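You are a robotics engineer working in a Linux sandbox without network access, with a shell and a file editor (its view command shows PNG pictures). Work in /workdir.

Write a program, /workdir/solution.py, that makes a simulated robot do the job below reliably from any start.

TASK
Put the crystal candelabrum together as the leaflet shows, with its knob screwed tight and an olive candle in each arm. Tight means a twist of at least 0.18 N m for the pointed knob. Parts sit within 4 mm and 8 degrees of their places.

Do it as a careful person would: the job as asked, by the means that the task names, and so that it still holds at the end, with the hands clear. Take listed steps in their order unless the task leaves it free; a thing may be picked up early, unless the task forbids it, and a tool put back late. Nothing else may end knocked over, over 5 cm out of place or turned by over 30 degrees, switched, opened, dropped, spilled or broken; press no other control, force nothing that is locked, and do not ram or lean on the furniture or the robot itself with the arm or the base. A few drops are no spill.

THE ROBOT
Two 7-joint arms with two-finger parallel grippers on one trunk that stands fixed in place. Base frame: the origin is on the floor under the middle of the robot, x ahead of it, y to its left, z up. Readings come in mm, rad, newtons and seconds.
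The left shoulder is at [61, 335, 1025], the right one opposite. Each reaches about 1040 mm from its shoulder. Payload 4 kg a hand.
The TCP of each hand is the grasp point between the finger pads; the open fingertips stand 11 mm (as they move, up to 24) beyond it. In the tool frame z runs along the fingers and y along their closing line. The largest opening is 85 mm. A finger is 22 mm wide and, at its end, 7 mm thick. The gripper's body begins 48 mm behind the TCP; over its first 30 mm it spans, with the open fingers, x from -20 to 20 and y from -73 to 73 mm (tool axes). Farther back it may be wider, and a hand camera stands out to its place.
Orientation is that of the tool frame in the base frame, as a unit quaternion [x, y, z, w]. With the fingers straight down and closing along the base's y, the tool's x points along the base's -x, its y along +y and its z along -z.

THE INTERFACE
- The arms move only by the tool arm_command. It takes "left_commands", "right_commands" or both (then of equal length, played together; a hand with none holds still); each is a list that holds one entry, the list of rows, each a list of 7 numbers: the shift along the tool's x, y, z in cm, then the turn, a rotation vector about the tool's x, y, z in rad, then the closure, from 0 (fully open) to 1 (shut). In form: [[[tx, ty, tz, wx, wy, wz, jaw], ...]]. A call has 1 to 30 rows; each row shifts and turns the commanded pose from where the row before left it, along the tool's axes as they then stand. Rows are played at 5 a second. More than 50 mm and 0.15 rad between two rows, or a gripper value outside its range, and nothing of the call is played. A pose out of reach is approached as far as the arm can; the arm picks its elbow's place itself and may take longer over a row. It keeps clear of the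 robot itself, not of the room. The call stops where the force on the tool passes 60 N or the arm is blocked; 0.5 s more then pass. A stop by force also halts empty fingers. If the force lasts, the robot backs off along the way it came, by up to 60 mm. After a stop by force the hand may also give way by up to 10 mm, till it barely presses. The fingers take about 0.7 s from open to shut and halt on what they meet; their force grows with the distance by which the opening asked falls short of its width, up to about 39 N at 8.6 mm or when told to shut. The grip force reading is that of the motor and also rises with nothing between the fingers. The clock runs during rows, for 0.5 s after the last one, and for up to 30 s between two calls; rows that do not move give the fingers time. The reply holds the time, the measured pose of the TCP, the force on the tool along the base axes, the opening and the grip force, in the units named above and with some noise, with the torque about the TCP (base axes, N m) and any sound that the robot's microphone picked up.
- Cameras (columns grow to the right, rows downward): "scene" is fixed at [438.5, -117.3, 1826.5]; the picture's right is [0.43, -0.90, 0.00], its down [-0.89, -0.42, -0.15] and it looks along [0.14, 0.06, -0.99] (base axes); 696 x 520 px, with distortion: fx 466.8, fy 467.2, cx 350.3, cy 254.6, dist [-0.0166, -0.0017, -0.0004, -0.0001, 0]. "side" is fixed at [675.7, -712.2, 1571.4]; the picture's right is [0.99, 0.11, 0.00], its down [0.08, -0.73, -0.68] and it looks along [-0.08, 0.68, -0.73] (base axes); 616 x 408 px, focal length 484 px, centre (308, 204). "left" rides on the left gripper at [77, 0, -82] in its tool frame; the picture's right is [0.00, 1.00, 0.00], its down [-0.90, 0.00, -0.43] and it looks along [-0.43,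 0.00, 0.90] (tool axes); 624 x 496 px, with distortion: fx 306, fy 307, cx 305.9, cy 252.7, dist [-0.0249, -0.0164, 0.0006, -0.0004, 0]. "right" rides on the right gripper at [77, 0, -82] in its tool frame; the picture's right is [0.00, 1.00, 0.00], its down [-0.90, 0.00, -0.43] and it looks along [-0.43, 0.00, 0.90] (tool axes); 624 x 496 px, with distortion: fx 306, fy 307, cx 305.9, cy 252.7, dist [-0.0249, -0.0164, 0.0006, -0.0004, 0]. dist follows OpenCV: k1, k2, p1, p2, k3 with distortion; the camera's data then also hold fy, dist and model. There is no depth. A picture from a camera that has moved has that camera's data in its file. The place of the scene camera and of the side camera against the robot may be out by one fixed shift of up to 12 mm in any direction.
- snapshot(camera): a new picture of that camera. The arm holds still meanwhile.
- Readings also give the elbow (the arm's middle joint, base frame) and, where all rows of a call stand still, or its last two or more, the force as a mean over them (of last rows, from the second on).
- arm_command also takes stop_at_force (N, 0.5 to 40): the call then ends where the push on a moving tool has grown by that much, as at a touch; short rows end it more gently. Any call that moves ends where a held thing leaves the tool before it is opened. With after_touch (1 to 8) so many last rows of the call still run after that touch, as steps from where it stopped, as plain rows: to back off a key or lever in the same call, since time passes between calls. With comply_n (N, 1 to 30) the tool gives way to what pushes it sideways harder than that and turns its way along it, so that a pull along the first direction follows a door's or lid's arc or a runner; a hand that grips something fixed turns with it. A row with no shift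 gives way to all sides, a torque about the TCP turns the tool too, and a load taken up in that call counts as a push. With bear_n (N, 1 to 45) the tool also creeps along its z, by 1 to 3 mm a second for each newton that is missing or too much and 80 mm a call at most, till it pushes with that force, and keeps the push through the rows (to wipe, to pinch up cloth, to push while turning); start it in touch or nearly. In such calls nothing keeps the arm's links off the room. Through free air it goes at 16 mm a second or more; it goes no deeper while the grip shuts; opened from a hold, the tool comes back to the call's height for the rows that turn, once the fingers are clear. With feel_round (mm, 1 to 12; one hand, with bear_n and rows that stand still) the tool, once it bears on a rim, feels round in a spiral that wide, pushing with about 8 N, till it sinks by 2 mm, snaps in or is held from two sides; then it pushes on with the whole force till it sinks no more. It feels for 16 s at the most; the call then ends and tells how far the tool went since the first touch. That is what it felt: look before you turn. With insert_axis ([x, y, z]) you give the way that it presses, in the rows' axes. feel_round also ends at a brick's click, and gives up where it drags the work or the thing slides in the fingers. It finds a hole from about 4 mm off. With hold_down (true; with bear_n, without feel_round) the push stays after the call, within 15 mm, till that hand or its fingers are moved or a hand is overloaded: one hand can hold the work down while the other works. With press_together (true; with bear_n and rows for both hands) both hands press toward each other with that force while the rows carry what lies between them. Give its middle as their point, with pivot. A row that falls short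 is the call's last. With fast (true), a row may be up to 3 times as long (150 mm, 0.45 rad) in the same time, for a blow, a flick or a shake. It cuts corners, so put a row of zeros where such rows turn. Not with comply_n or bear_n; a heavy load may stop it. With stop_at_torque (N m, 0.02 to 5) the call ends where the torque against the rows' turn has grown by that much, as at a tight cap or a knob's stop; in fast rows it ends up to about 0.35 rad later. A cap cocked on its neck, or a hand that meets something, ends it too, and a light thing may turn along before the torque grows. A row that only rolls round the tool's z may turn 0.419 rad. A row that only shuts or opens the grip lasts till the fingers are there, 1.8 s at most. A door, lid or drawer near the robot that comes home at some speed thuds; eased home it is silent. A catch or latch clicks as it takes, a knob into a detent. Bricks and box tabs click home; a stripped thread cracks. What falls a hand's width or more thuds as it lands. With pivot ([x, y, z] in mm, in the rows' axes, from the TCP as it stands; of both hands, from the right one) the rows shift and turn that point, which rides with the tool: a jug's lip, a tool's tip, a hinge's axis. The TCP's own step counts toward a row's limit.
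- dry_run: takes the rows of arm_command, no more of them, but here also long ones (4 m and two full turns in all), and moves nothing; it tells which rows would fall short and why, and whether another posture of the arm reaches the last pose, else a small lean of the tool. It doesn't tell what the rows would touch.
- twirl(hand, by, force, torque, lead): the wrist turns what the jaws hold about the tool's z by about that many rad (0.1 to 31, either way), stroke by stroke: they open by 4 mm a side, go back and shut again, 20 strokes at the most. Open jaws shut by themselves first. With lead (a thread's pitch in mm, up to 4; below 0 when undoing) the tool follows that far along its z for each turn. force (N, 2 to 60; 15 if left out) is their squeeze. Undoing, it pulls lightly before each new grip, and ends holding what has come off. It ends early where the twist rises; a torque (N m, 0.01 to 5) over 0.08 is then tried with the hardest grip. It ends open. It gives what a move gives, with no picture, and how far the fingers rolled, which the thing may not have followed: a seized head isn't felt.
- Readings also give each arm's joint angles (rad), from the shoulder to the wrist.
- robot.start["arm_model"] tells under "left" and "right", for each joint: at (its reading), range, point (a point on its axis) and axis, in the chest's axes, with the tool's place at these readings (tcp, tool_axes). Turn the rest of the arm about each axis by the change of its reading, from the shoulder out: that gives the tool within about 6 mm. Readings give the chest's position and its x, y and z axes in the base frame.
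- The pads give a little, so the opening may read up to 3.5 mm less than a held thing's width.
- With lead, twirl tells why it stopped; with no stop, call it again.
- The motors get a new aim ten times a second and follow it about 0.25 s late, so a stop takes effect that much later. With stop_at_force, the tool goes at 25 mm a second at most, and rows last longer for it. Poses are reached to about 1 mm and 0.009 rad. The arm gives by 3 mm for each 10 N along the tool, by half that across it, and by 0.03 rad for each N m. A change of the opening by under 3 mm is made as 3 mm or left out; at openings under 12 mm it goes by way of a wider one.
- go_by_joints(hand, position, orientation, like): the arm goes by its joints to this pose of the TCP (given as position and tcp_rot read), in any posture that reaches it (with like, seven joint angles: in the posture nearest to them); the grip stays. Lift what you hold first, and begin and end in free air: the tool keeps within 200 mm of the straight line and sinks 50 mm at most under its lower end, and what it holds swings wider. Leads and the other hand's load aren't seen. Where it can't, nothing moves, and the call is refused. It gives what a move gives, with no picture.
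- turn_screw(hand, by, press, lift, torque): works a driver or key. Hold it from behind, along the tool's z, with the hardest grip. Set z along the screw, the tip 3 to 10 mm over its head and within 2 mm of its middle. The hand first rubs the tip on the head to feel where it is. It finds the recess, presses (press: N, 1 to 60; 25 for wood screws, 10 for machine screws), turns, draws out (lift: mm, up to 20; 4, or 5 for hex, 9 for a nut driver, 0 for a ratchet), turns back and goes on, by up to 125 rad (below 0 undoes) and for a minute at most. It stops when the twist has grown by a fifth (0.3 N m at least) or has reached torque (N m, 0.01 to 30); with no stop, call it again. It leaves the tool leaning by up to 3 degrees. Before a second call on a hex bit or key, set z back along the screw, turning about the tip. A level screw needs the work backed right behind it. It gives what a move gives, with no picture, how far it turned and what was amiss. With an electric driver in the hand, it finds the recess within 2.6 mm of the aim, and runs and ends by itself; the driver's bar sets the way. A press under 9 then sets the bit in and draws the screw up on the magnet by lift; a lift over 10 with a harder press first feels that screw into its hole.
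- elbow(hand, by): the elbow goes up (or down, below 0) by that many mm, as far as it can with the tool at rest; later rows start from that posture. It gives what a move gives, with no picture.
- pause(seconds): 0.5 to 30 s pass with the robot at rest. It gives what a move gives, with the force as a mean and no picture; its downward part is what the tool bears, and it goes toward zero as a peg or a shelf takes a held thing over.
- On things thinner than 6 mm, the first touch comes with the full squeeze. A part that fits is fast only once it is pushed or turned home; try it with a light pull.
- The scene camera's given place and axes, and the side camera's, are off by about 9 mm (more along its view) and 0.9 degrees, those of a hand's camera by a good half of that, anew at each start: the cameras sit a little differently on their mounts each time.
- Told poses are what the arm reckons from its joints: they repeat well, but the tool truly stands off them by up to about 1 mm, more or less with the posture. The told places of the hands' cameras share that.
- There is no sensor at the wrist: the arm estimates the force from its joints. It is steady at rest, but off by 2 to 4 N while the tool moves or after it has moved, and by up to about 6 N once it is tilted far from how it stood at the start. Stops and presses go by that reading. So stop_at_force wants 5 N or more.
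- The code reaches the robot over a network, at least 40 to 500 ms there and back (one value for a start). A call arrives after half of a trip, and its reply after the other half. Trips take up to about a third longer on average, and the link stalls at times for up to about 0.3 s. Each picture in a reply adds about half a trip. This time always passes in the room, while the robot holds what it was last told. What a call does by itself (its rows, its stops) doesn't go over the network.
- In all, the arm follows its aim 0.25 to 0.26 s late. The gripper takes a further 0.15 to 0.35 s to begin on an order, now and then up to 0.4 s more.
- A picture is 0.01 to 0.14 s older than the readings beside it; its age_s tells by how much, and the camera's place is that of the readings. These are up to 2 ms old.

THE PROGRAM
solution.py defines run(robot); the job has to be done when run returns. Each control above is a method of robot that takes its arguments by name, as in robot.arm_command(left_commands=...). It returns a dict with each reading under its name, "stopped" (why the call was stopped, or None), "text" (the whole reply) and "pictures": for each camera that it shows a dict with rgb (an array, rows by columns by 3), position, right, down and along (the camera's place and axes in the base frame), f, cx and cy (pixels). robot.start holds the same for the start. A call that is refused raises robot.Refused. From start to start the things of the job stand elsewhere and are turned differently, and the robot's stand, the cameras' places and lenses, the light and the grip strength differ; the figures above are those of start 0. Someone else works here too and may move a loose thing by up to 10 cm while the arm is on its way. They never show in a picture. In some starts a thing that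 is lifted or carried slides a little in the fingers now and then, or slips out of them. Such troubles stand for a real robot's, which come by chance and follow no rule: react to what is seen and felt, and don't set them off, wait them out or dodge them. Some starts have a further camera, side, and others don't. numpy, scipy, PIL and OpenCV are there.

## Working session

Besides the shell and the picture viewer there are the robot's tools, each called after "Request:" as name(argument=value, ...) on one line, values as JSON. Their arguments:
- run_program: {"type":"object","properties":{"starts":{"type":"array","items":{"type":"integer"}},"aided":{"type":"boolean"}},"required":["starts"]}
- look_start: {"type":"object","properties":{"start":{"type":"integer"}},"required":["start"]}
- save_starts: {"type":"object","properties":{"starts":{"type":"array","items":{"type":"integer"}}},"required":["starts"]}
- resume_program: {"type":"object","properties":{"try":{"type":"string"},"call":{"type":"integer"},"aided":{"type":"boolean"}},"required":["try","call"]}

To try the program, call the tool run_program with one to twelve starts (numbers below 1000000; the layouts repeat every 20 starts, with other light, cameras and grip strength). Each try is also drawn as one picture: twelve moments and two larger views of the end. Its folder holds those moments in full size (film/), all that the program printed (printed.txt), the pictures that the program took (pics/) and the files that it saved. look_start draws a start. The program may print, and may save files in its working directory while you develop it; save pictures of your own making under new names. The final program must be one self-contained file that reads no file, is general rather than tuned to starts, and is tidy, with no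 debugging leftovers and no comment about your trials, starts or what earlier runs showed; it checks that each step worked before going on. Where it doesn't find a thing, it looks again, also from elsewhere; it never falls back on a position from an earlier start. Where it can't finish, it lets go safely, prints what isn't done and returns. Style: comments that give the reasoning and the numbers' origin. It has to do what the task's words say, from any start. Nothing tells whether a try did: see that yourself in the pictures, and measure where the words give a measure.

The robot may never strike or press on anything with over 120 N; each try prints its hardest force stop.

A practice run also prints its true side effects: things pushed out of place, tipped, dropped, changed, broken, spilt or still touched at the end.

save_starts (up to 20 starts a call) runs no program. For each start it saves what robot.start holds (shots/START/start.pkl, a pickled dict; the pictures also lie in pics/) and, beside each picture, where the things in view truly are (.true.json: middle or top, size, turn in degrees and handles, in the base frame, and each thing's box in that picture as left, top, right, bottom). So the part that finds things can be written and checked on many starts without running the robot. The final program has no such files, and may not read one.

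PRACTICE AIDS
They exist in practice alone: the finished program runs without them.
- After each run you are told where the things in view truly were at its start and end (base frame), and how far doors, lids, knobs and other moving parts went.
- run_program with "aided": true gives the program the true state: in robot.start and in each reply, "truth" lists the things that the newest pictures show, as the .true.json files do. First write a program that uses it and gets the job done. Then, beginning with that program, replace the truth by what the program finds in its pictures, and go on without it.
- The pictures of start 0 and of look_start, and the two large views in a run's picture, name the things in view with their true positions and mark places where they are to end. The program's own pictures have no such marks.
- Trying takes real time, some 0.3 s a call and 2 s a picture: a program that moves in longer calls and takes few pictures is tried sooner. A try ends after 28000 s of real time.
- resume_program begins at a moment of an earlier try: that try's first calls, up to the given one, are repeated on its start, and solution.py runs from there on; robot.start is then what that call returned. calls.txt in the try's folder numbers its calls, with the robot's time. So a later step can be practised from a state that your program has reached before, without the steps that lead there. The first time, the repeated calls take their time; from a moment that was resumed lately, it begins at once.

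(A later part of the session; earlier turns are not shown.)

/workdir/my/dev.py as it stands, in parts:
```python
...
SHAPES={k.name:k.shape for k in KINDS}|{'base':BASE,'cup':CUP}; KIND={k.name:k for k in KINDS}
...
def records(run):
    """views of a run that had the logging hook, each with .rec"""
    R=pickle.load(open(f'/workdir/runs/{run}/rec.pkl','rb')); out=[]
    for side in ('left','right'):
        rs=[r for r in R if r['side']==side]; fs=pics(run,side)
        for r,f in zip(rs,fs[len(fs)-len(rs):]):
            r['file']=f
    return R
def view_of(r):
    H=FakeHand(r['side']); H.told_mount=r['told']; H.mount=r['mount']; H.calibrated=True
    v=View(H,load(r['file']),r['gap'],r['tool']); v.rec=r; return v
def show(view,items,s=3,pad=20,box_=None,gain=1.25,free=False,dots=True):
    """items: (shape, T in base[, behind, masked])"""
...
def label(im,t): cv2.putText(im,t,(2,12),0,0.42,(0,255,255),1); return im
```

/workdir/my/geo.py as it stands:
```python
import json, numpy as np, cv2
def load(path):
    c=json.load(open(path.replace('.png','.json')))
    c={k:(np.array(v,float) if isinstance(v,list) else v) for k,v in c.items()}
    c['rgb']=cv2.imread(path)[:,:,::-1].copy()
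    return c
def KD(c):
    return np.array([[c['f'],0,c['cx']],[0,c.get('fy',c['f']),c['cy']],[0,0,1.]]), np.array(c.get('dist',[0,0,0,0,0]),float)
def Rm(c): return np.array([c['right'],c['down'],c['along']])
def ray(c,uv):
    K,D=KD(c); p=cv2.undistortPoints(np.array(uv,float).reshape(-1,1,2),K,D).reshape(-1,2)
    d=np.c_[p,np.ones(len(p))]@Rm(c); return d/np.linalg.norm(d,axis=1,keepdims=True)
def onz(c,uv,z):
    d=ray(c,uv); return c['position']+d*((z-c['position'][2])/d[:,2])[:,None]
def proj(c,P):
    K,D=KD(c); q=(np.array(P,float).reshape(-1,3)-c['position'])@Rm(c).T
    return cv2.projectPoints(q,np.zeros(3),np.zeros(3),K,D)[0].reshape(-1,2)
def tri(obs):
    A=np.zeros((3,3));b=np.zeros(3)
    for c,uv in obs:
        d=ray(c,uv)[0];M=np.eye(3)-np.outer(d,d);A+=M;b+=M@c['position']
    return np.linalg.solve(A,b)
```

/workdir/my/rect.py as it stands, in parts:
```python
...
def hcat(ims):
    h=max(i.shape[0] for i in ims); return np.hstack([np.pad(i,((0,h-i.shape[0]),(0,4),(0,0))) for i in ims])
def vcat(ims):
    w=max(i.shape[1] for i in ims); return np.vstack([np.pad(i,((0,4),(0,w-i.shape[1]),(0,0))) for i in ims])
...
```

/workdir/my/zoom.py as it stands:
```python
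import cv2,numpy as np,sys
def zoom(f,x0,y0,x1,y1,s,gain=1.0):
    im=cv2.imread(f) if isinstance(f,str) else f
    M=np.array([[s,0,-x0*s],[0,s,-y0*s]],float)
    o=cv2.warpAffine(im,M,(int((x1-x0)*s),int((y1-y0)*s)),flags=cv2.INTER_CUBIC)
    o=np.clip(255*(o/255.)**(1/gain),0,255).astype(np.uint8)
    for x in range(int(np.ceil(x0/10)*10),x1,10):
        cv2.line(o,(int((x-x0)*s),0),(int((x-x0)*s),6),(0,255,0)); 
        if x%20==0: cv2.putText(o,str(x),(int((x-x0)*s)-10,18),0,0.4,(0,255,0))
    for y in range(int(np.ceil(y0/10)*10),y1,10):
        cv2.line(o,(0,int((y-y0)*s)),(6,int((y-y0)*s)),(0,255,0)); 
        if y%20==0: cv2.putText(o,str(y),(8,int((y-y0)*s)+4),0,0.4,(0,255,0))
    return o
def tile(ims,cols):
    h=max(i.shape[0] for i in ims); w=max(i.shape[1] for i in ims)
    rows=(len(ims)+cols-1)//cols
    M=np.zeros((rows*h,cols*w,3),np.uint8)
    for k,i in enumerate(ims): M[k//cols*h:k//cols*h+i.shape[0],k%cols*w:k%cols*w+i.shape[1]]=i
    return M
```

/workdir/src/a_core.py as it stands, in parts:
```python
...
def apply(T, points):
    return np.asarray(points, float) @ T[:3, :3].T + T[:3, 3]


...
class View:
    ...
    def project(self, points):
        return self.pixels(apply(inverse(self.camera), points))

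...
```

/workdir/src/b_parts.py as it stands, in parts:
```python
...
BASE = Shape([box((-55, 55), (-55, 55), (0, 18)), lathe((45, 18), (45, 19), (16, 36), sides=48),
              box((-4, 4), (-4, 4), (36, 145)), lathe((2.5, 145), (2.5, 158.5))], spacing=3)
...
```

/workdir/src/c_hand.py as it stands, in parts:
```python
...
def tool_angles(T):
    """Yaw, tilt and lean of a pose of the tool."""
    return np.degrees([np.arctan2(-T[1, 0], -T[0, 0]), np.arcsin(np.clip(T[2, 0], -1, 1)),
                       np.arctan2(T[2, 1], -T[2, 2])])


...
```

```bash
cd /workdir; grep -v "took\| aim " runs/015_start34/log.txt | cut -c1-620
```

```text
  22    51 stock 2.8s base [605.2 -10.1 744.9] 0.01 off [ 0.3 -0.7 -0.1] mat [ 525.2 -365.1] [865.2 344.9] missing {}
  22    51       candle [ 560. -231.  804.]  s1.09; candle [ 625. -231.  804.]  s1.06; candle [ 625. -310.  804.]  s0.97; candle [ 560. -311.  804.]  s0.96; arm [565. 254. 786.]  s0.87; arm [689. 254. 786.]  s0.85; arm [627. 254. 786.]  s0.84; arm [752. 254. 786.]  s0.71; ring [ 710. -316.  750.]  s1.62; ring [ 792. -315.  750.]  s1.39; knob [ 574. -136.  757.]  s1.29; ring [ 792. -221.  750.]  s1.27; hub [575. 126. 757.]  s1.26; small bead [ 660. -136.  763.]  s1.09; ring [ 710. -221.  750.]  s0.94; large bead [670. 125. 770.]  s0.74
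  23    51 PLAN 0.3s large bead left from [670. 125. 770.] [201.8  40.   -0. ] to [605. -10. 781.] [202.5  40.   -0. ]
  25    59   pre d [-0.7 -0.2  0. ] [-0.1  0.   0. ] s1.39 j7 -60
  31    70   part d [ 0.1 -0.  -0.4] [-0.  -0.4  0.1] s0.67 j7 -67
  31    70   guide d [-0.4  0.2  0. ] [604.8  -9.9 744.9] yaw 0.0 s0.80
  36    84   lower True [-0.8 -0.6  0.3] F [0.2 2.5 1.9]
  40    88   shows True [-1.  -0.5  0. ] s1.47
  41    88 PLAN 0.2s hub left from [575. 126. 757.] [180.  25.   0.] to [605. -10. 833.] [180.  25.   0.]
  43    92   pre d [ 6.  -2.9  0. ] [-0.  0.  0.] s0.01 j7 -34
  43    92 MISHAP <run_path>.Mishap: the hub is not where it was
  61   123 stock 6.2s base [605.2 -10.1 744.9] 0.01 off [ 0.3 -0.7 -0.1] mat [ 525.2 -365.1] [865.2 344.9] missing {}
  61   123       candle [ 625. -311.  804.]  s1.25; candle [ 560. -311.  804.]  s1.15; candle [ 625. -230.  804.]  s1.14; candle [ 560. -230.  804.]  s1.01; arm [689. 254. 786.]  s0.90; arm [751. 254. 786.]  s0.86; arm [627. 254. 786.]  s0.74; small bead [ 660. -135.  763.]  s0.98; ring [ 793. -316.  750.]  s0.97; hub [642. 186. 757.]  s0.93; knob [ 574. -134.  757.]  s0.87; ring [ 710. -316.  750.]  s0.75; ring [ 792. -220.  750.]  s0.71; ring [ 710. -220.  750.]  s0.56; arm [565. 254. 786.]  s0.54
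  63   135 PLAN 0.1s hub left from [642. 186. 757.] [278.4  20.    0. ] to [605. -10. 833.] [180.  20.   0.]
  65   142   pre d [-0.  -0.5  0. ] [8.5 0.  0. ] s1.18 j7 -111
  71   155   part d [-0.3 -0.1  0.1] [ 0.  -0.7  0. ] s0.63 j7 -39
  71   155   guide d [0.2 0.1 0. ] [605.   -9.8 744.9] yaw 0.0 s0.97
  75   166   lower True [-0.5 -0.2  0.7] F [ 0.7  2.1 -0.1]
  79   170   shows True [-0.2  0.   0. ] s1.07
  81   174 PLAN 0.3s small bead right from [ 660. -135.  763.] [-106.6   10.     0. ] to [605. -10. 855.] [-112.5   10.     0. ]
  83   179   pre d [-0.2 -0.7  0. ] [-4.4  0.   0. ] s1.04 j7 48
  89   190   part d [0.  0.  1.3] [ 0.1 -0.1  0.3] s0.48 j7 30
  89   190   guide d [ 0.  -1.3  0. ] [605.  -11.1 744.9] yaw 0.0 s0.94
  92   198   lower True [0.4 1.1 1.2] F [ 0.1 -0.7  1.6]
  96   202   shows True [-0.2  0.3  0. ] s1.36
  97   202 PLAN 0.4s knob right from [ 574. -134.  757.] [-130.7    0.     0. ] to [605. -11. 897.] [-135.    0.    0.]
  99   206   pre d [ 0.4 -2.1  0. ] [-0.4  0.   0. ] s1.13 j7 16
 105   217   part d [-0.4 -0.3  0.7] [-0.   0.1 -0.1] s0.53 j7 8
 105   217   guide d [0.3 0.5 0. ] [605.3 -10.6 744.9] yaw 0.0 s0.89
 109   224   lower True [-0.2  0.5  6.7] F [-1.3 -0.5  2.8]
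 110   228    ! arm_command stopped in row 2 (right hand): it sank and bears again, or is held from two sides; the commanded pose is now the measured one ['the right tool went since the first touch: [-1.2, -2.0, -6.2]']
 110   228   feel [604.5 -11.6 924.2] [-0.2  0.3  1.7]
 111   291    ! twirl None ['fingers rolled: 15.708', 'strokes: 6']
 112   350    ! twirl None ['fingers rolled: 12.741', 'strokes: 5']
 113   414    ! twirl the twist at the wrist rose to the torque asked for ['fingers rolled: 9.652', 'strokes: 6']
 114   426    ! twirl the twist at the wrist rose to the torque asked for ['fingers rolled: 0.017', 'strokes: 2']
 115   438    ! twirl the twist at the wrist rose to the torque asked for ['fingers rolled: 0.017', 'strokes: 2']
 115   438   tight [604.9 -10.9 921.1]
 119   442   shows True [-1.  -0.3  0. ] s1.06
 120   442 PLAN 0.2s arm right from [565. 254. 786.] [-181.1   25.    -3. ] to [626. -10. 836.] [-90.  25.   0.]
 122   446   pre d [-0.8 -1.9  0. ] [-89.    2.7  -0. ] s1.12 j7 -61
 128   460   part d [ 0.   0.4 -0.8] [-0.3 -0.   0.4] s0.44 j7 68
 128   460   guide d [-0.1 -2.1  0. ] [604.9 -11.9 832.9] yaw -90.0 s0.69
 132   467   lower True [ 0.7  0.4 19.9] F [2.7 1.  0.8]
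 133   472    ! arm_command stopped in row 2 (right hand): it sank and bears again, or is held from two sides; the commanded pose is now the measured one ['the right tool went since the first touch: [5.0, -0.5, -5.8]']
 133   472   feel [697.4 -15.9 924.4] [2.2 0.  1.6]
 134   473   lower True [ 0.5  0.5 18.5] F [0.4 0.6 0.4]
 136   476   part d [-0.2  0.7 -0.7] [-0.3  0.2  0.5] s0.43 j7 68
 136   476   guide d [-0.2  0.4  0. ] [604.7 -11.5 832.9] yaw -90.2 s0.68
 140   482   lower True [ 0.8  0.6 18.7] F [1.4 0.5 0.7]
 141   504    ! arm_command None ['the right tool went since the first touch: [0.2, -0.3, -80.3]']
 141   504   feel [692.1 -15.3 849.8] [-0.1  1.   0. ]
 145   508   shows False [4.2 2.2 0. ] s-0.00
 145   508 MISHAP <run_path>.Mishap: the arm does not show in its place
 163   542 stock 5.8s base [605.2 -10.1 744.9] 0.01 off [ 0.3 -0.7 -0.1] mat [ 525.2 -365.1] [865.2 344.9] missing {}
 163   542       candle [ 561. -230.  804.]  s0.96; candle [ 626. -230.  804.]  s0.73; candle [ 559. -311.  804.]  s0.71; ring [ 793. -220.  750.]  s1.07; ring [ 792. -316.  750.]  s1.05; ring [ 710. -221.  750.]  s1.04; ring [ 710. -314.  750.]  s1.03; arm [702.  19. 757.] LYING s0.85; candle [ 630. -372.  754.] LYING s0.76; arm [690. 254. 786.]  s0.59; arm [627. 254. 786.]  s0.59; arm [753. 253. 786.]  s0.53
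 164   542    dry left hand would fall short: row 5, 6 (row 5: joint 6 at its end (1 is at the shoulder); short by 117.0 mm and 0.716 rad;
 165   542    dry left hand would fall short: row 4, 5, 6 (row 4: joint 6 at its end (1 is at the shoulder); short by 40.0 mm and 0.035 ra
 167   554 PLAN 0.1s arm right from [627. 254. 786.] [-181.3   30.    -3.1] to [626. -12. 836.] [-90.2  30.    0. ]
 169   560   pre d [-0.5 -1.8  0. ] [-89.5   2.7   0. ] s1.14 j7 -57
 175   574   part d [-0.   0.8 -0.2] [-0.2 -0.   0.9] s0.64 j7 73
 175   574   guide d [-0.3 -0.2  0. ] [604.4 -11.7 832.9] yaw -89.8 s0.74
 177   580   lower True [ 1.5  0.  -0.1] F [ 2.3 -0.6  1.2]
 181   584   shows True [1.2 0.  0. ] s0.92
 183   588 PLAN 0.1s arm left from [690. 254. 786.] [178.9  15.   -2.8] to [604. -33. 836.] [180.2  15.    0. ]
 185   591   pre d [-1.7 -0.4  0. ] [-89.6   2.7   0. ] s1.03 j7 -11
 191   604   part d [0.1 0.5 0.9] [-0.3 -0.   0.2] s0.58 j7 -43
 191   604   guide d [-0.2  2.1  0. ] [604.2  -9.6 832.9] yaw -90.0 s0.59
 195   612   lower True [ 0.7  0.  -0. ] F [0.6 1.5 2.8]
 199   616   shows True [-0.5 -0.8  0. ] s0.96
 200   616 PLAN 0.1s arm left from [753. 253. 786.] [171.8  10.   -2.7] to [604.  12. 836.] [-0. 10.  0.]
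 202   621   pre d [-9.9  0.3  0. ] [-89.5   2.7   0. ] s1.06 j7 -1
 206   629    ! arm_command stopped in row 5 (left hand): the held thing left the tool; the commanded pose is now the measured one []
 206   629 MISHAP <run_path>.Mishap: stopped in row 5 (left hand): the held thing left the tool; the commanded pose is now the measured one
 210   635 MISHAP <run_path>.Mishap: the left hand fell short of its aim
 210   635 end
```

```bash
cd /workdir; sed -n '305,326p' runs/015_start33/calls.txt | cut -c1-330; echo; sed -n '204,212p' runs/015_start34/calls.txt | cut -c1-400; ls runs/015_start33 | head -40 | tr '\n' ' '
```

```text
305 715.0 s arm_command
306 718.4 s arm_command
307 720.0 s arm_command
308 722.2 s arm_command
309 723.0 s arm_command
310 724.7 s arm_command
311 726.2 s arm_command
312 728.4 s arm_command
313 728.5 s snapshot
314 731.4 s arm_command
315 731.4 s snapshot
316 734.3 s arm_command
317 734.3 s snapshot
318 736.8 s arm_command
319 737.0 s snapshot
320 742.4 s arm_command
321 745.2 s arm_command
322 745.3 s snapshot
323 748.1 s arm_command
324 748.2 s snapshot
325 750.8 s arm_command

204 626.3 s arm_command
205 627.3 s arm_command
206 628.8 s arm_command
207 630.3 s arm_command
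208 631.3 s arm_command
209 632.9 s arm_command
210 635.3 s arm_command
calls.txt film film.png log.txt pics printed.txt rec.pkl solution.py state_022.pkl state_038.pkl state_055.pkl state_073.pkl state_093.pkl state_110.pkl state_128.pkl state_174.pkl state_194.pkl state_211.pkl state_228.pkl state_243.pkl state_292.pkl 
```

View /workdir/runs/015_start34/film.png

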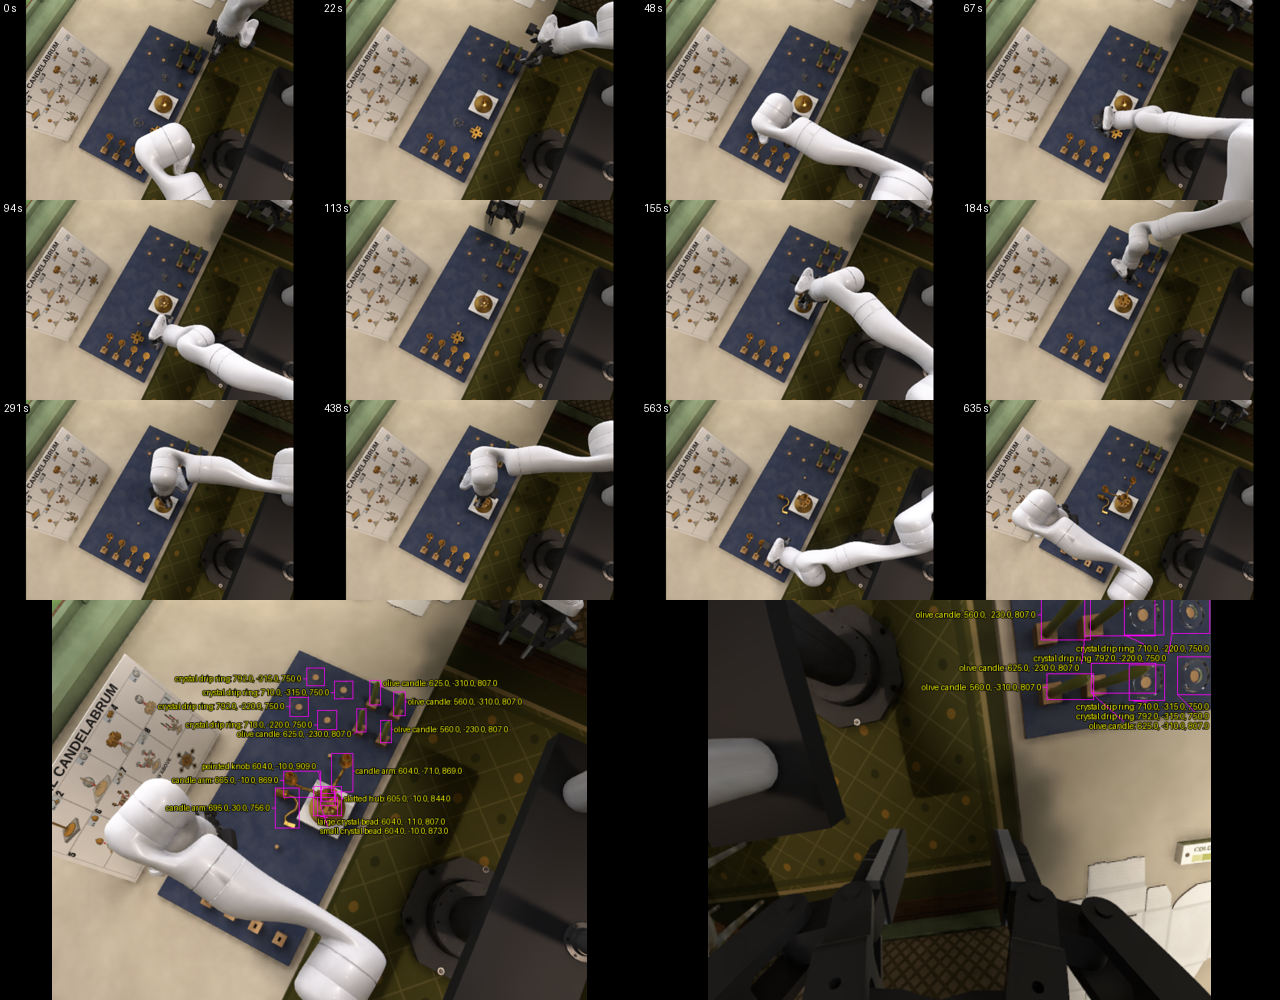

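```bash
cd /workdir; cat > my/rv.py <<'EOF'
"""show sights of a run: rv.py scale run:n,n,n run:n ...   (raw above, overlay below)"""
from dev import *
s=float(sys.argv[1]); ims=[]
for a in sys.argv[2:]:
    run,ns=a.split(':'); R=records(run)
    for n in map(int,ns.split(',')):
        r=[r for r in R if r['n']==n][0]; v=view_of(r); it=[(SHAPES[k],T) for k,T in r['items']]
        big=[i for i in it if i[0] is not BASE] or it
        uv=np.vstack([v.project(apply(T,S.corners)) for S,T in big]) if it else np.array([[0,0],[624,496]])
        b=(*np.maximum(uv.min(0)-25,0),*np.minimum(uv.max(0)+25,[624,496]))
        ims.append(vcat([label(show(v,it,s=s,box_=b,dots=False),'%s %d %s'%(run[-2:],n,r['tag'])),show(v,it,s=s,box_=b)]))
cv2.imwrite('/tmp/v.png',hcat(ims))
EOF
python3 my/rv.py 2.6 015_start34:128,136 015_start33:183; grep -n " aim " runs/015_start34/log.txt | tail -5;  grep " aim " runs/015_start33/log.txt | head -12
```

```text
37: 108   222   aim [-0.4  0.5 10.4]
53: 131   465   aim [ 0.4 -0.4 23.3]
60: 139   480   aim [ 0.5  0.1 22.2]
75: 176   576   aim [ 0.2 -0.1 22.9]
83: 194   608   aim [-0.4 -0.3 23.3]
  32    65   aim [ -0.2   0.1 126.5]
  50    94   aim [-0.1 -0.6 73.8]
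  68   124   aim [-0.  -0.1 52.4]
  85   148   aim [ 0.1 -0.5 10.1]
 105   358   aim [ 0.5 -0.2 23.7]
 123   388   aim [-0.3 -0.4 22.8]
 169   468   aim [ 1.  -0.3 21.8]
 186   498   aim [ 1.2 -0.1 21.6]
 205   534   aim [ 0.2 -0.  28.9]
 223   562   aim [ 0.8  0.  28.7]
 238   586   aim [ 0.   0.2 29.4]
 274   648   aim [-0.5 -0.4 28.3]
```

View /tmp/v.png

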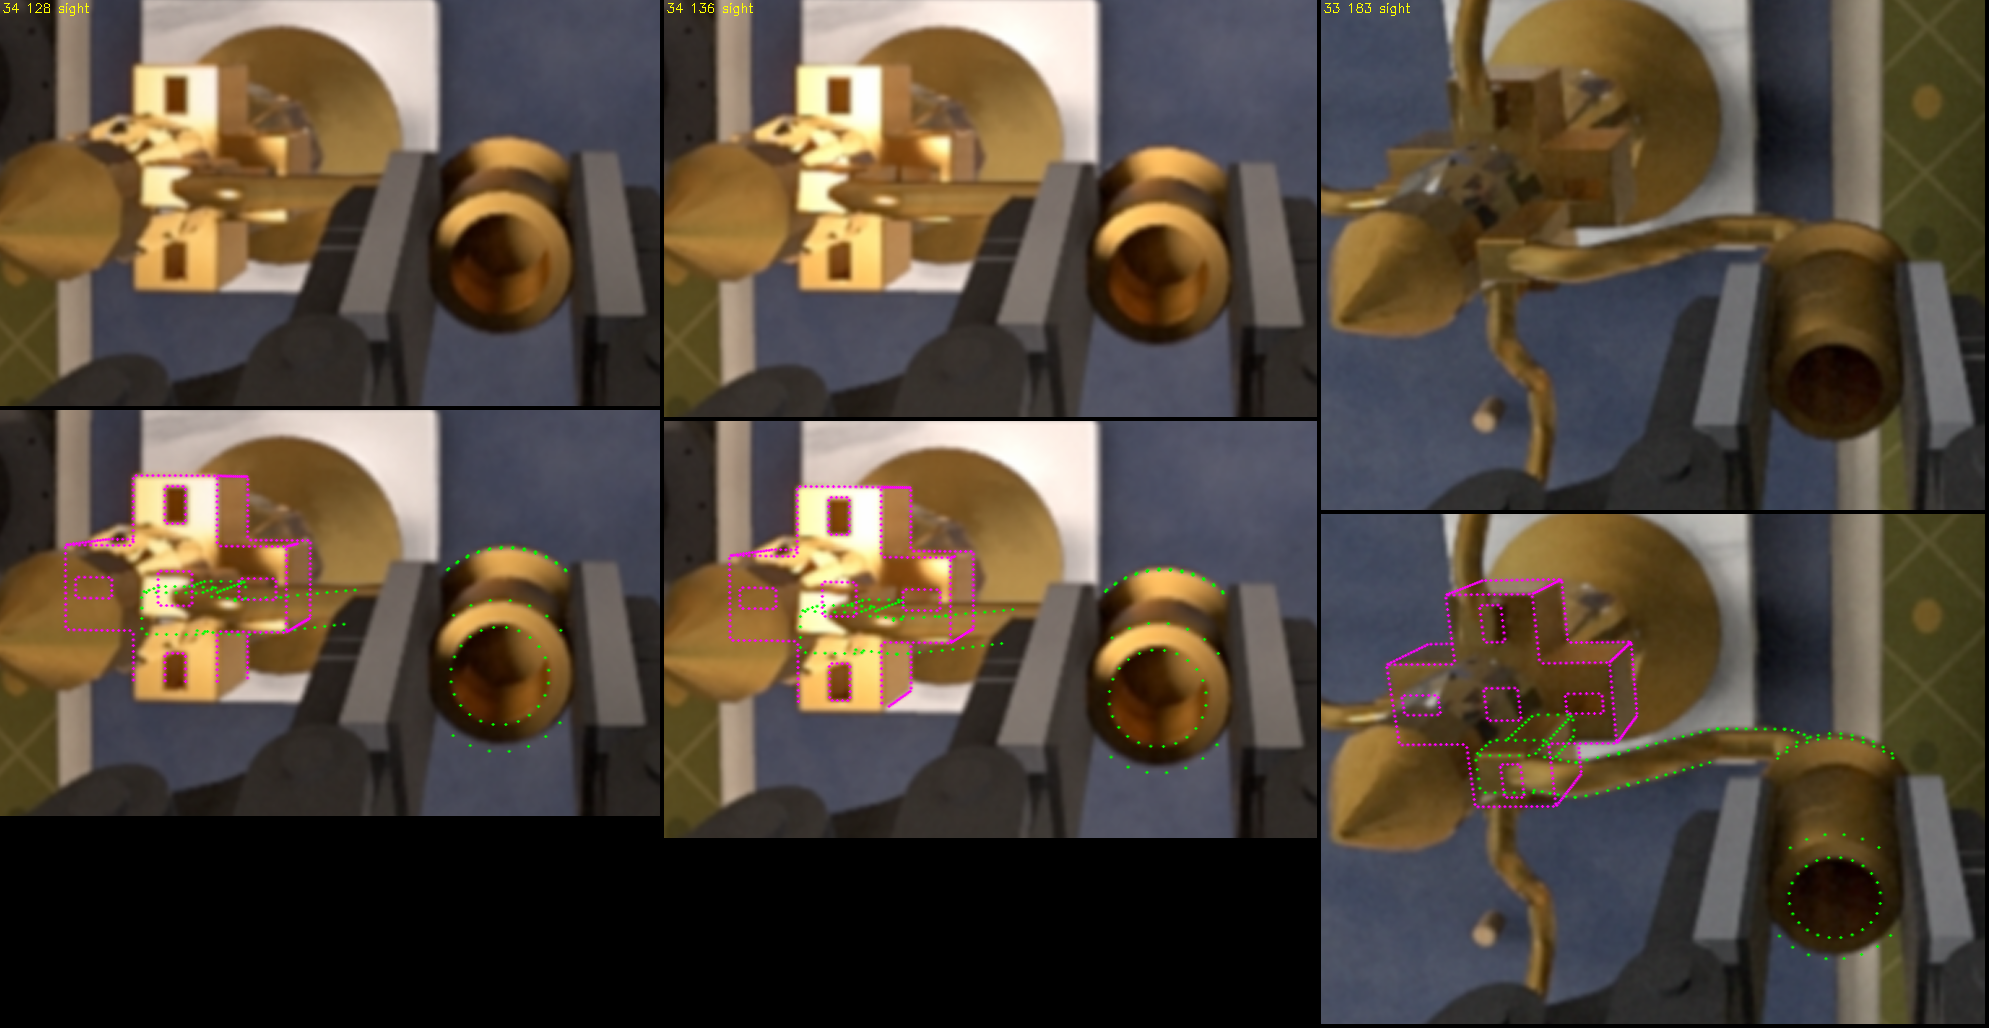

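```bash
cd /workdir; python3 my/rv.py 1.9 015_start33:237,271,280 015_start32:190,224
```

```text
(no output)
```

View /tmp/v.png

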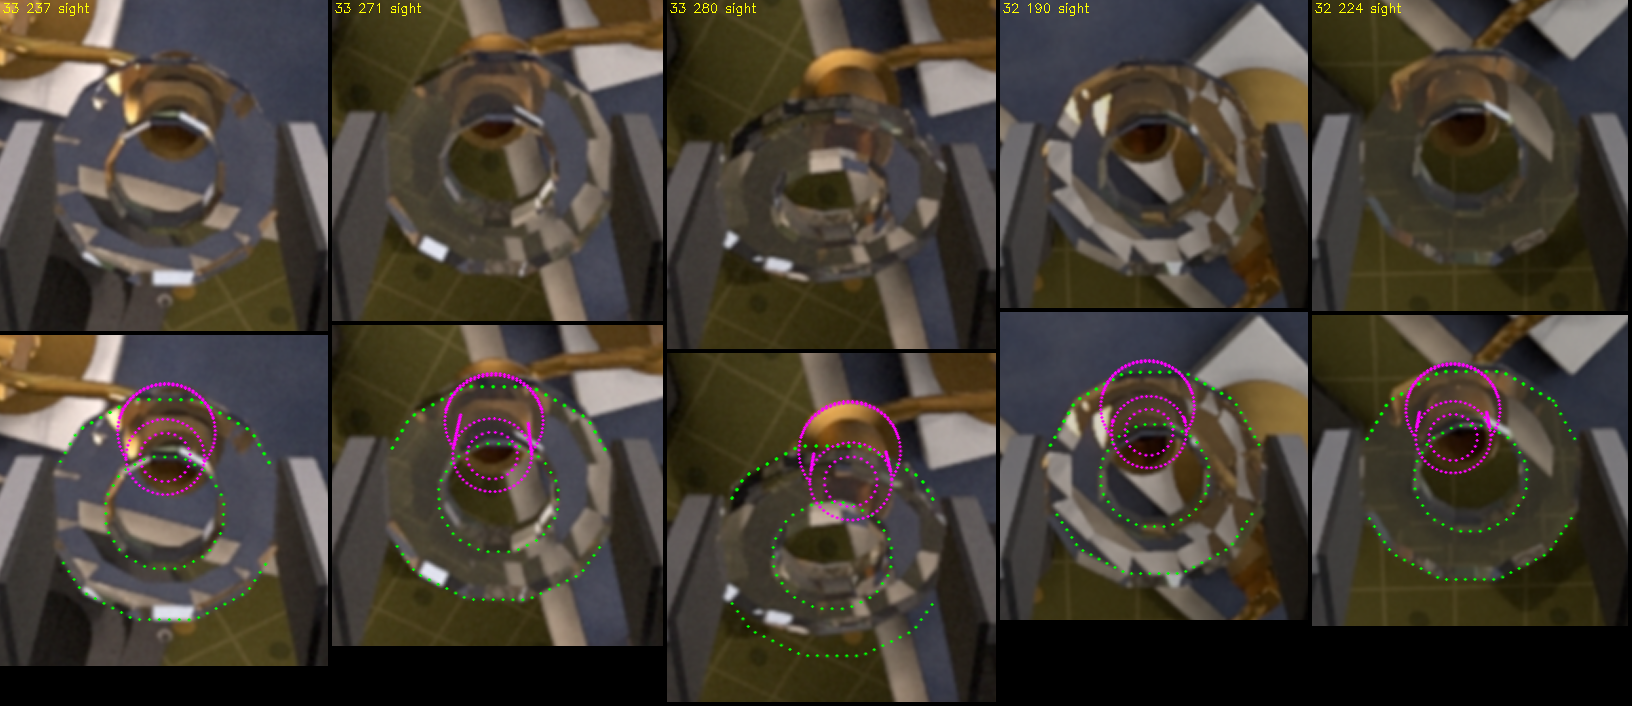

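```bash
cd /workdir; sed -n 70,92p runs/011_start1/printed.txt | cut -c1-150; sed -n 40,50p my/aided.py | cut -c1-260; grep -h "ring" runs/013_start*/printed.txt | grep "large" ; python3 my/rv.py 4 015_start33:198,231,265 015_start32:167
```

```text
== ring 374.7
   pre ring off [0. 0. 0.] -90.0 0 gap 66.0 
grip 45.6 28.4 F [-1.2  1.  -0.7]
   lift ring off [ 0.   1.  -0.8] -91.0 0 gap 45.6 
   over ring off [-0.4  1.2 -0.7] -91.0 0 gap 45.6 
   stopped stopped in row 5 (right hand): the force on the tool changed by as much as was asked; the commanded pose now l
r go [684.9 -11.6 900.9] err [ 0.8  0.8 29.8] [0. 0. 0.] F [-1.5  1.6 -0.9] gap 45.6 t 582.6
   stopped stopped in row 2 (right hand): it sank and bears again, or is held from two sides; the commanded pose is now t
    ['the right tool went since the first touch: [2.4, 0.5, -24.7]']
feel [  2.3  -0.2 -25.8] [688.  -11.  904.9] F [-2.9 -0.9 -0.1] 590.2
   done ring off [ 1.8 -1.3  0. ] -94.0 2 gap 66.4 
== ring 594.1
   pre ring off [0. 0. 0.] -90.0 0 gap 66.4 
grip 46.0 28.8 F [-2.   1.4 -1.6]
   lift ring off [-0.5  0.7 -0.3] -90.0 0 gap 46.0 
   over ring off [-0.8  1.1 -0.4] -62.0 1 gap 45.6 
   stopped stopped in row 6 (right hand): the force on the tool changed by as much as was asked; the commanded pose now l
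r go [599.4  72.5 900.9] err [-0.3 -0.2 26.5] [-0.1  0.2 -0.1] F [-1.3  0.8 -4.1] gap 45.2 t 629.3
    ['the right tool went since the first touch: [0.8, 0.6, -1.5]']
feel [  1.4   1.3 -23.5] [600.5  73.6 903.9] F [-1.2  0.5  6.9] 648.1
r go [593.   65.5 933.2] err [-2.2 -0.  -6.2] [-0.2  0.2 -1.5] F [-1.3  1.1 -0.8] gap 66.4 t 653.0
   done ring off [1.3 1.2 0. ] -64.0 2 gap 66.4 
== ring 653.0
    R.go(R.p+[0,0,40]); R.go([420,-350,1050],-90,0)
    for x,phi,yaw,tilt in ((565,90,0,20),(751,0,180,20),(689,-180,180,0),(627,-90,180,0)):
        c=A(x,266,781); g=c+Rx(2.7)@(A(0,-28,35.5)+[0,0,-24+(1 if not tilt else 4)]-24*O(yaw,tilt)[:,2])
        job(L,'arm',c,g,yaw,tilt,42,B+Rz(phi)@A(0,-59.5,126),phi,20,1015,Rx(2.7))
    L.go(L.p+[0,0,40]); L.go([420,380,1050],90,0)
    for c,cup,yaw,tilt,phi in ((A(792,-220,750),A(87.5,0,0),-165,20,0),(A(792,-315,750),A(0,87.5,0),-165,20,30),(A(710,-220,750),A(0,-87.5,0),-135,0,0),(A(710,-315,750),A(-87.5,0,0),-135,0,0)):
        g=c+[0,0,-5+1.5+11*np.sin(np.radians(tilt))]-22*O(yaw,tilt)[:,2]
        job(R,'ring',c,g,yaw,tilt,66,B+cup+[0,0,139],phi,26,985)
    for c,cup,yaw,tilt,phi in ((A(560,-310,807.5),A(87.5,0,0),-20,-30,90),(A(560,-230,807.5),A(0,87.5,0),-20,-30,30),(A(625,-310,807.5),A(0,-87.5,0),-20,-30,60),(A(625,-230,807.5),A(-87.5,0,0),-20,-30,30)):
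        g=c+[0,0,30]-12*O(yaw,tilt)[:,2]
        job(R,'olive',c,g,yaw,tilt,36,B+cup+[0,0,139+62.5],phi,22,1120)
large 44.4 ring 0.0
large 44.4 ring 0.0
large 44.4 ring 0.0
large 44.4 ring 0.0
large 44.5 ring 0.0
large 44.5 ring 0.0
```

View /tmp/v.png

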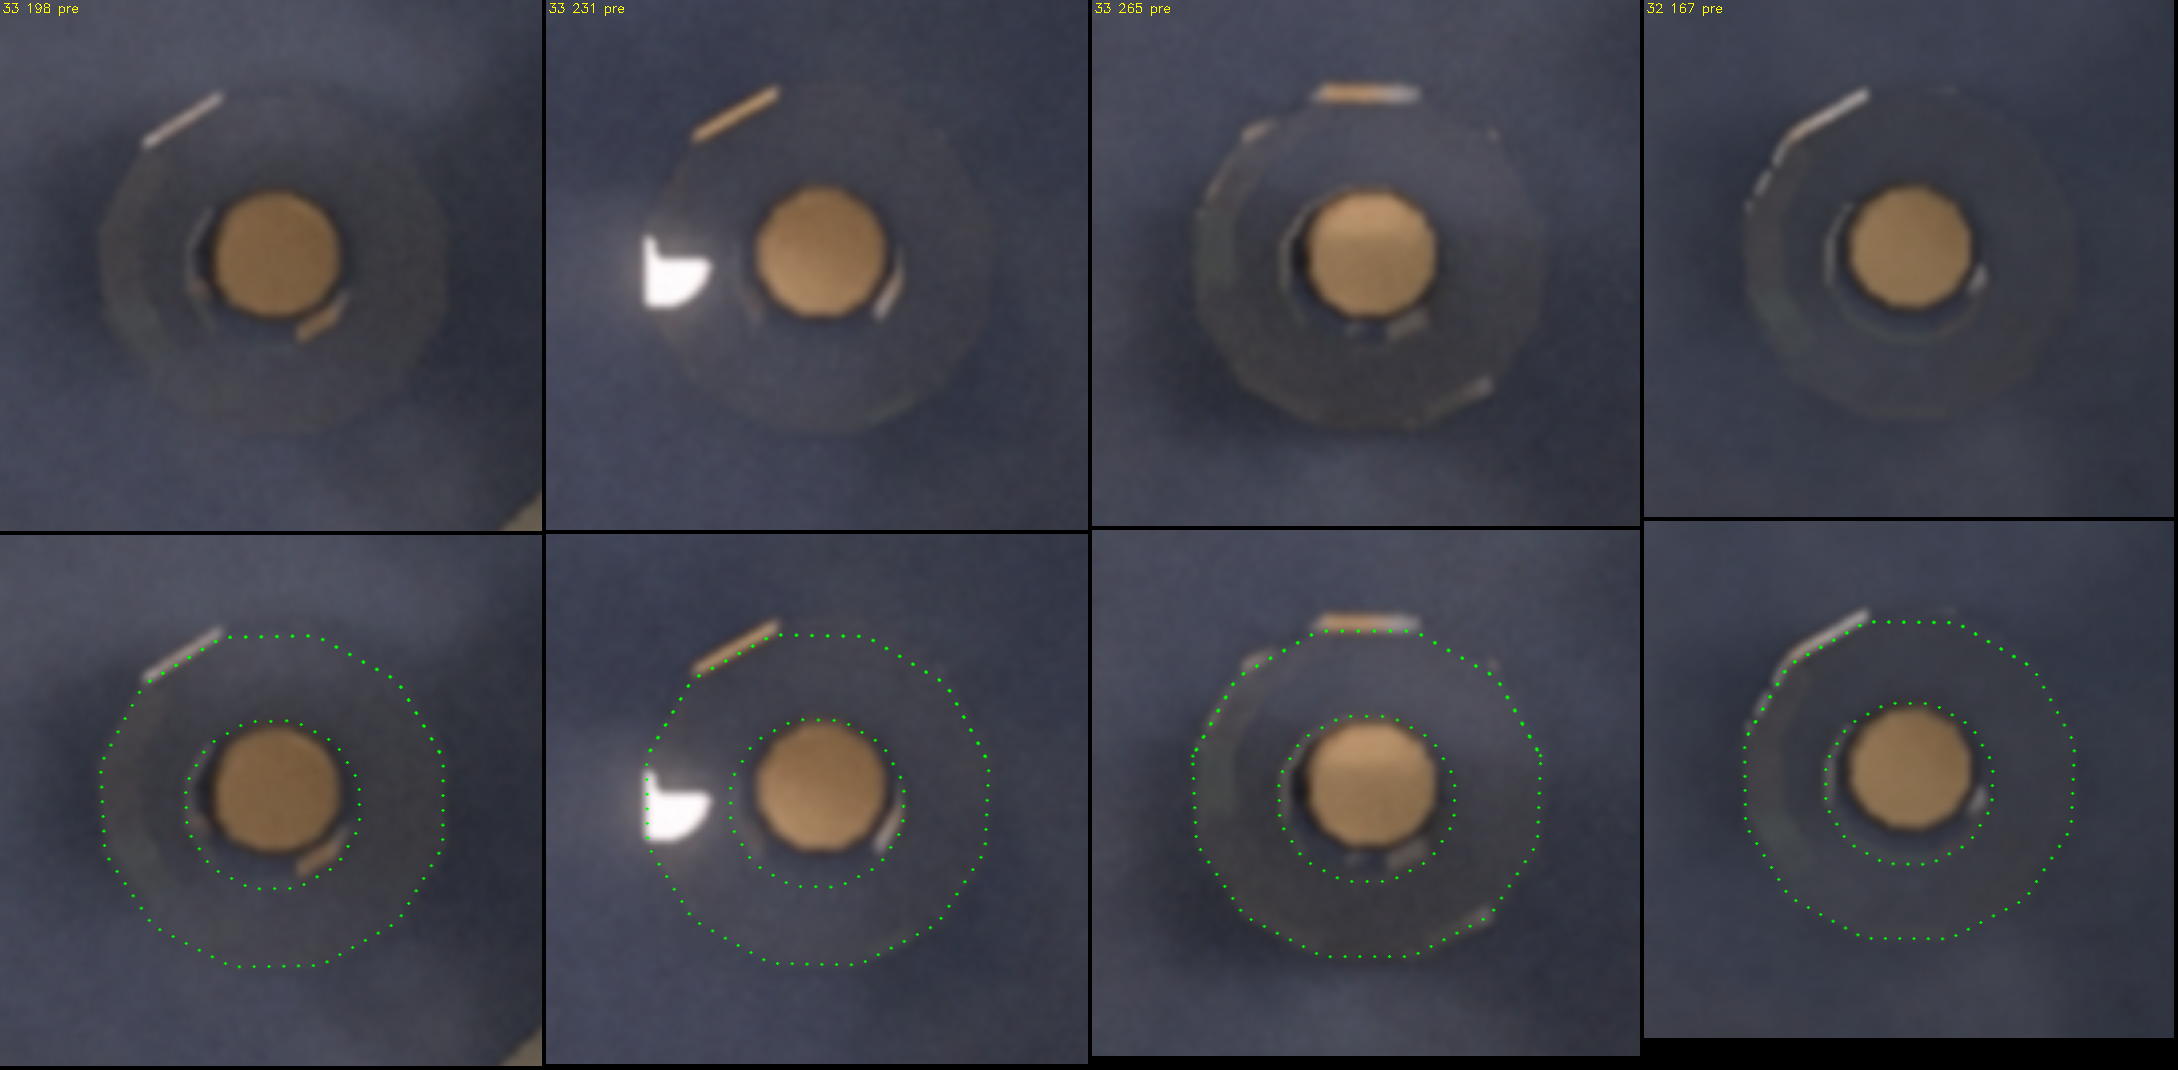

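```bash
cd /workdir; python3 my/rv.py 2.3 015_start33:301,303 015_start32:241,243,250,267,285,287
```

```text
(no output)
```

View /tmp/v.png

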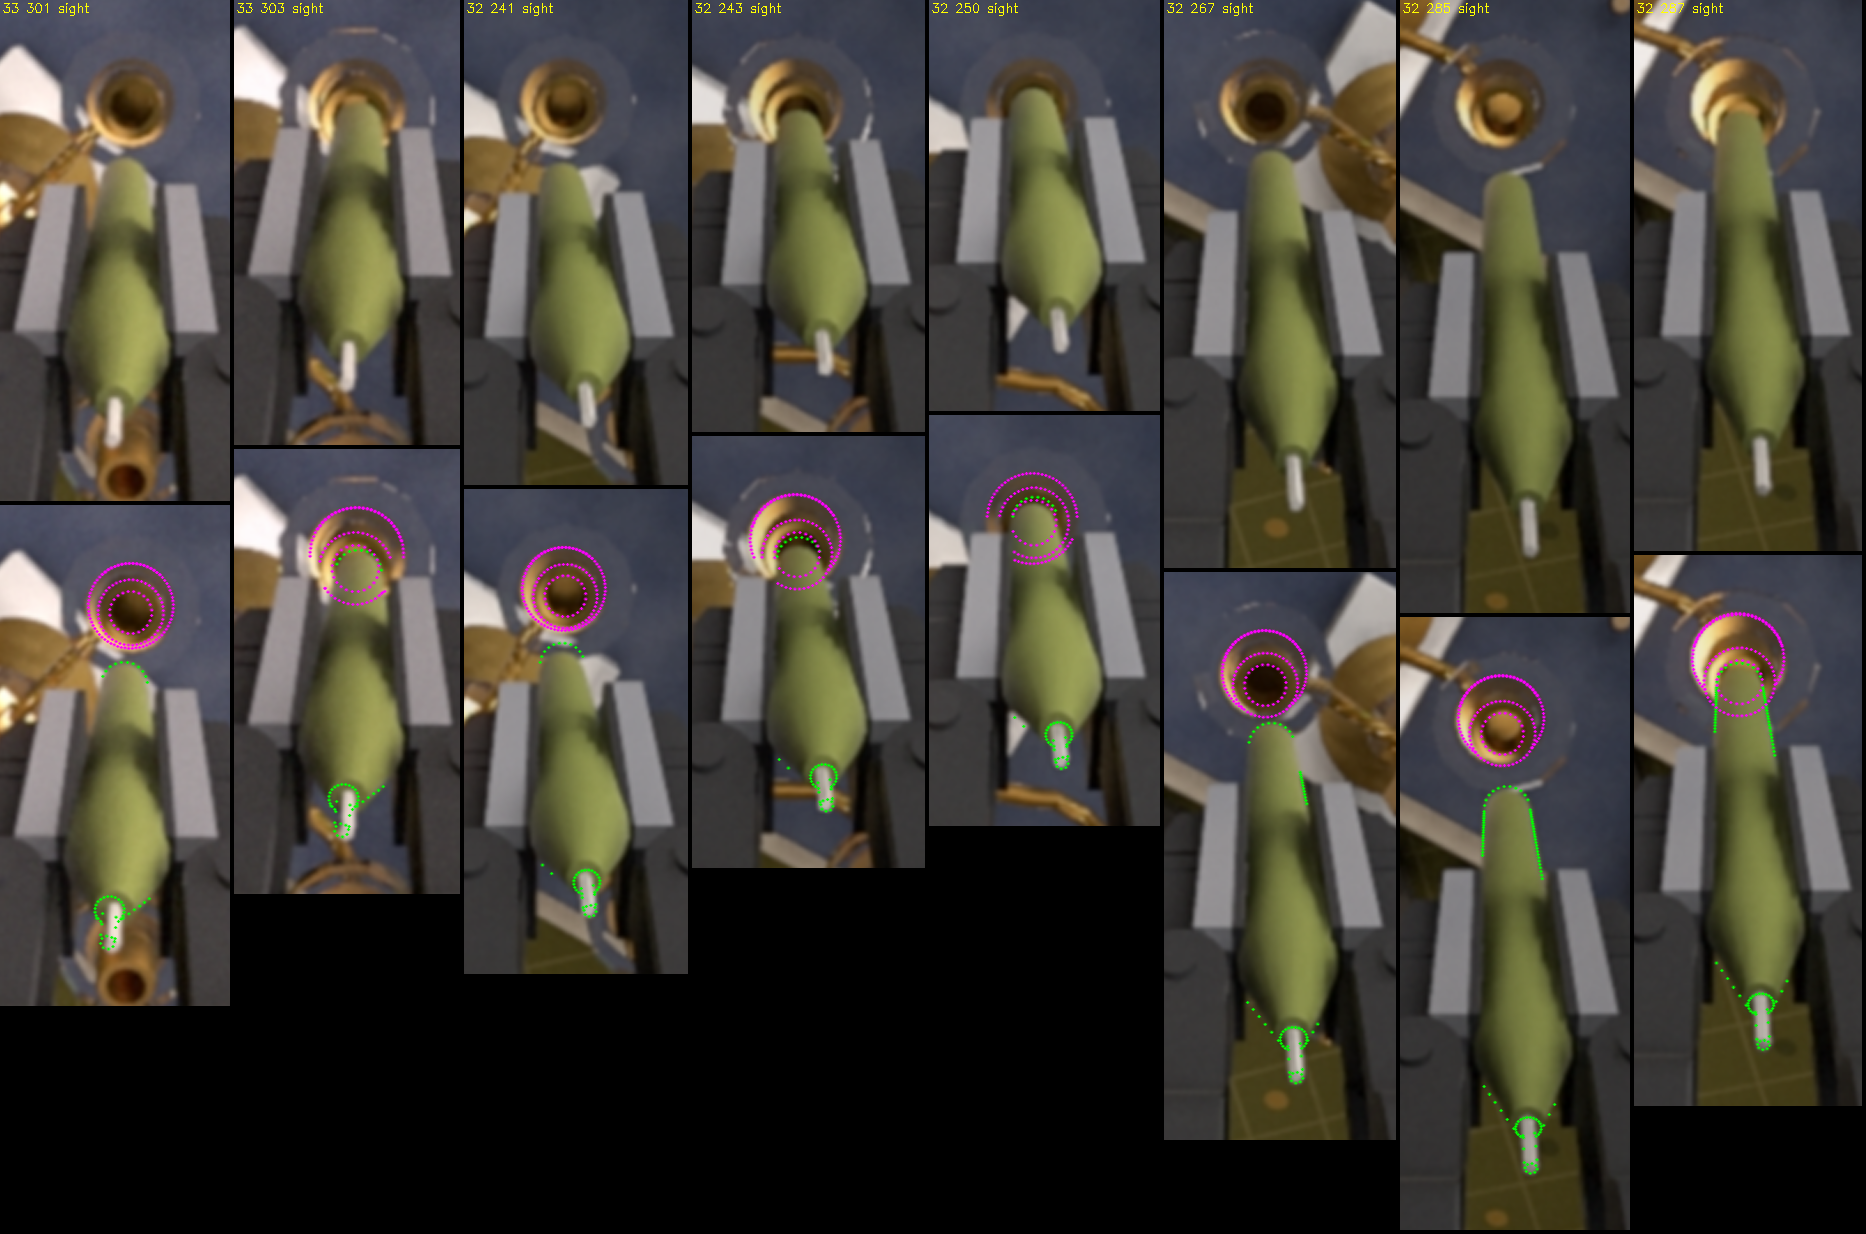

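```bash
cd /workdir; cat > my/sv.py <<'EOF'
"""survey pictures between two calls: sv.py run n0 n1"""
from dev import *
R=[r for r in records(sys.argv[1]) if int(sys.argv[2])<=r['n']<=int(sys.argv[3])]; ims=[]
for r in R:
    v=view_of(r); ims.append(label(show(v,[(SHAPES[k],T) for k,T in r['items'] if k!='base'],s=.8,box_=(0,0,624,400),dots=len(sys.argv)<5),'%d %s %s %s'%(r['n'],r['side'],v.tool[:3,3].round(),tool_angles(v.tool).round())))
cv2.imwrite('/tmp/v.png',vcat([hcat(ims[i:i+4]) for i in range(0,len(ims),4)]))
EOF
python3 my/sv.py 015_start34 146 163 nodots
```

```text
(no output)
```

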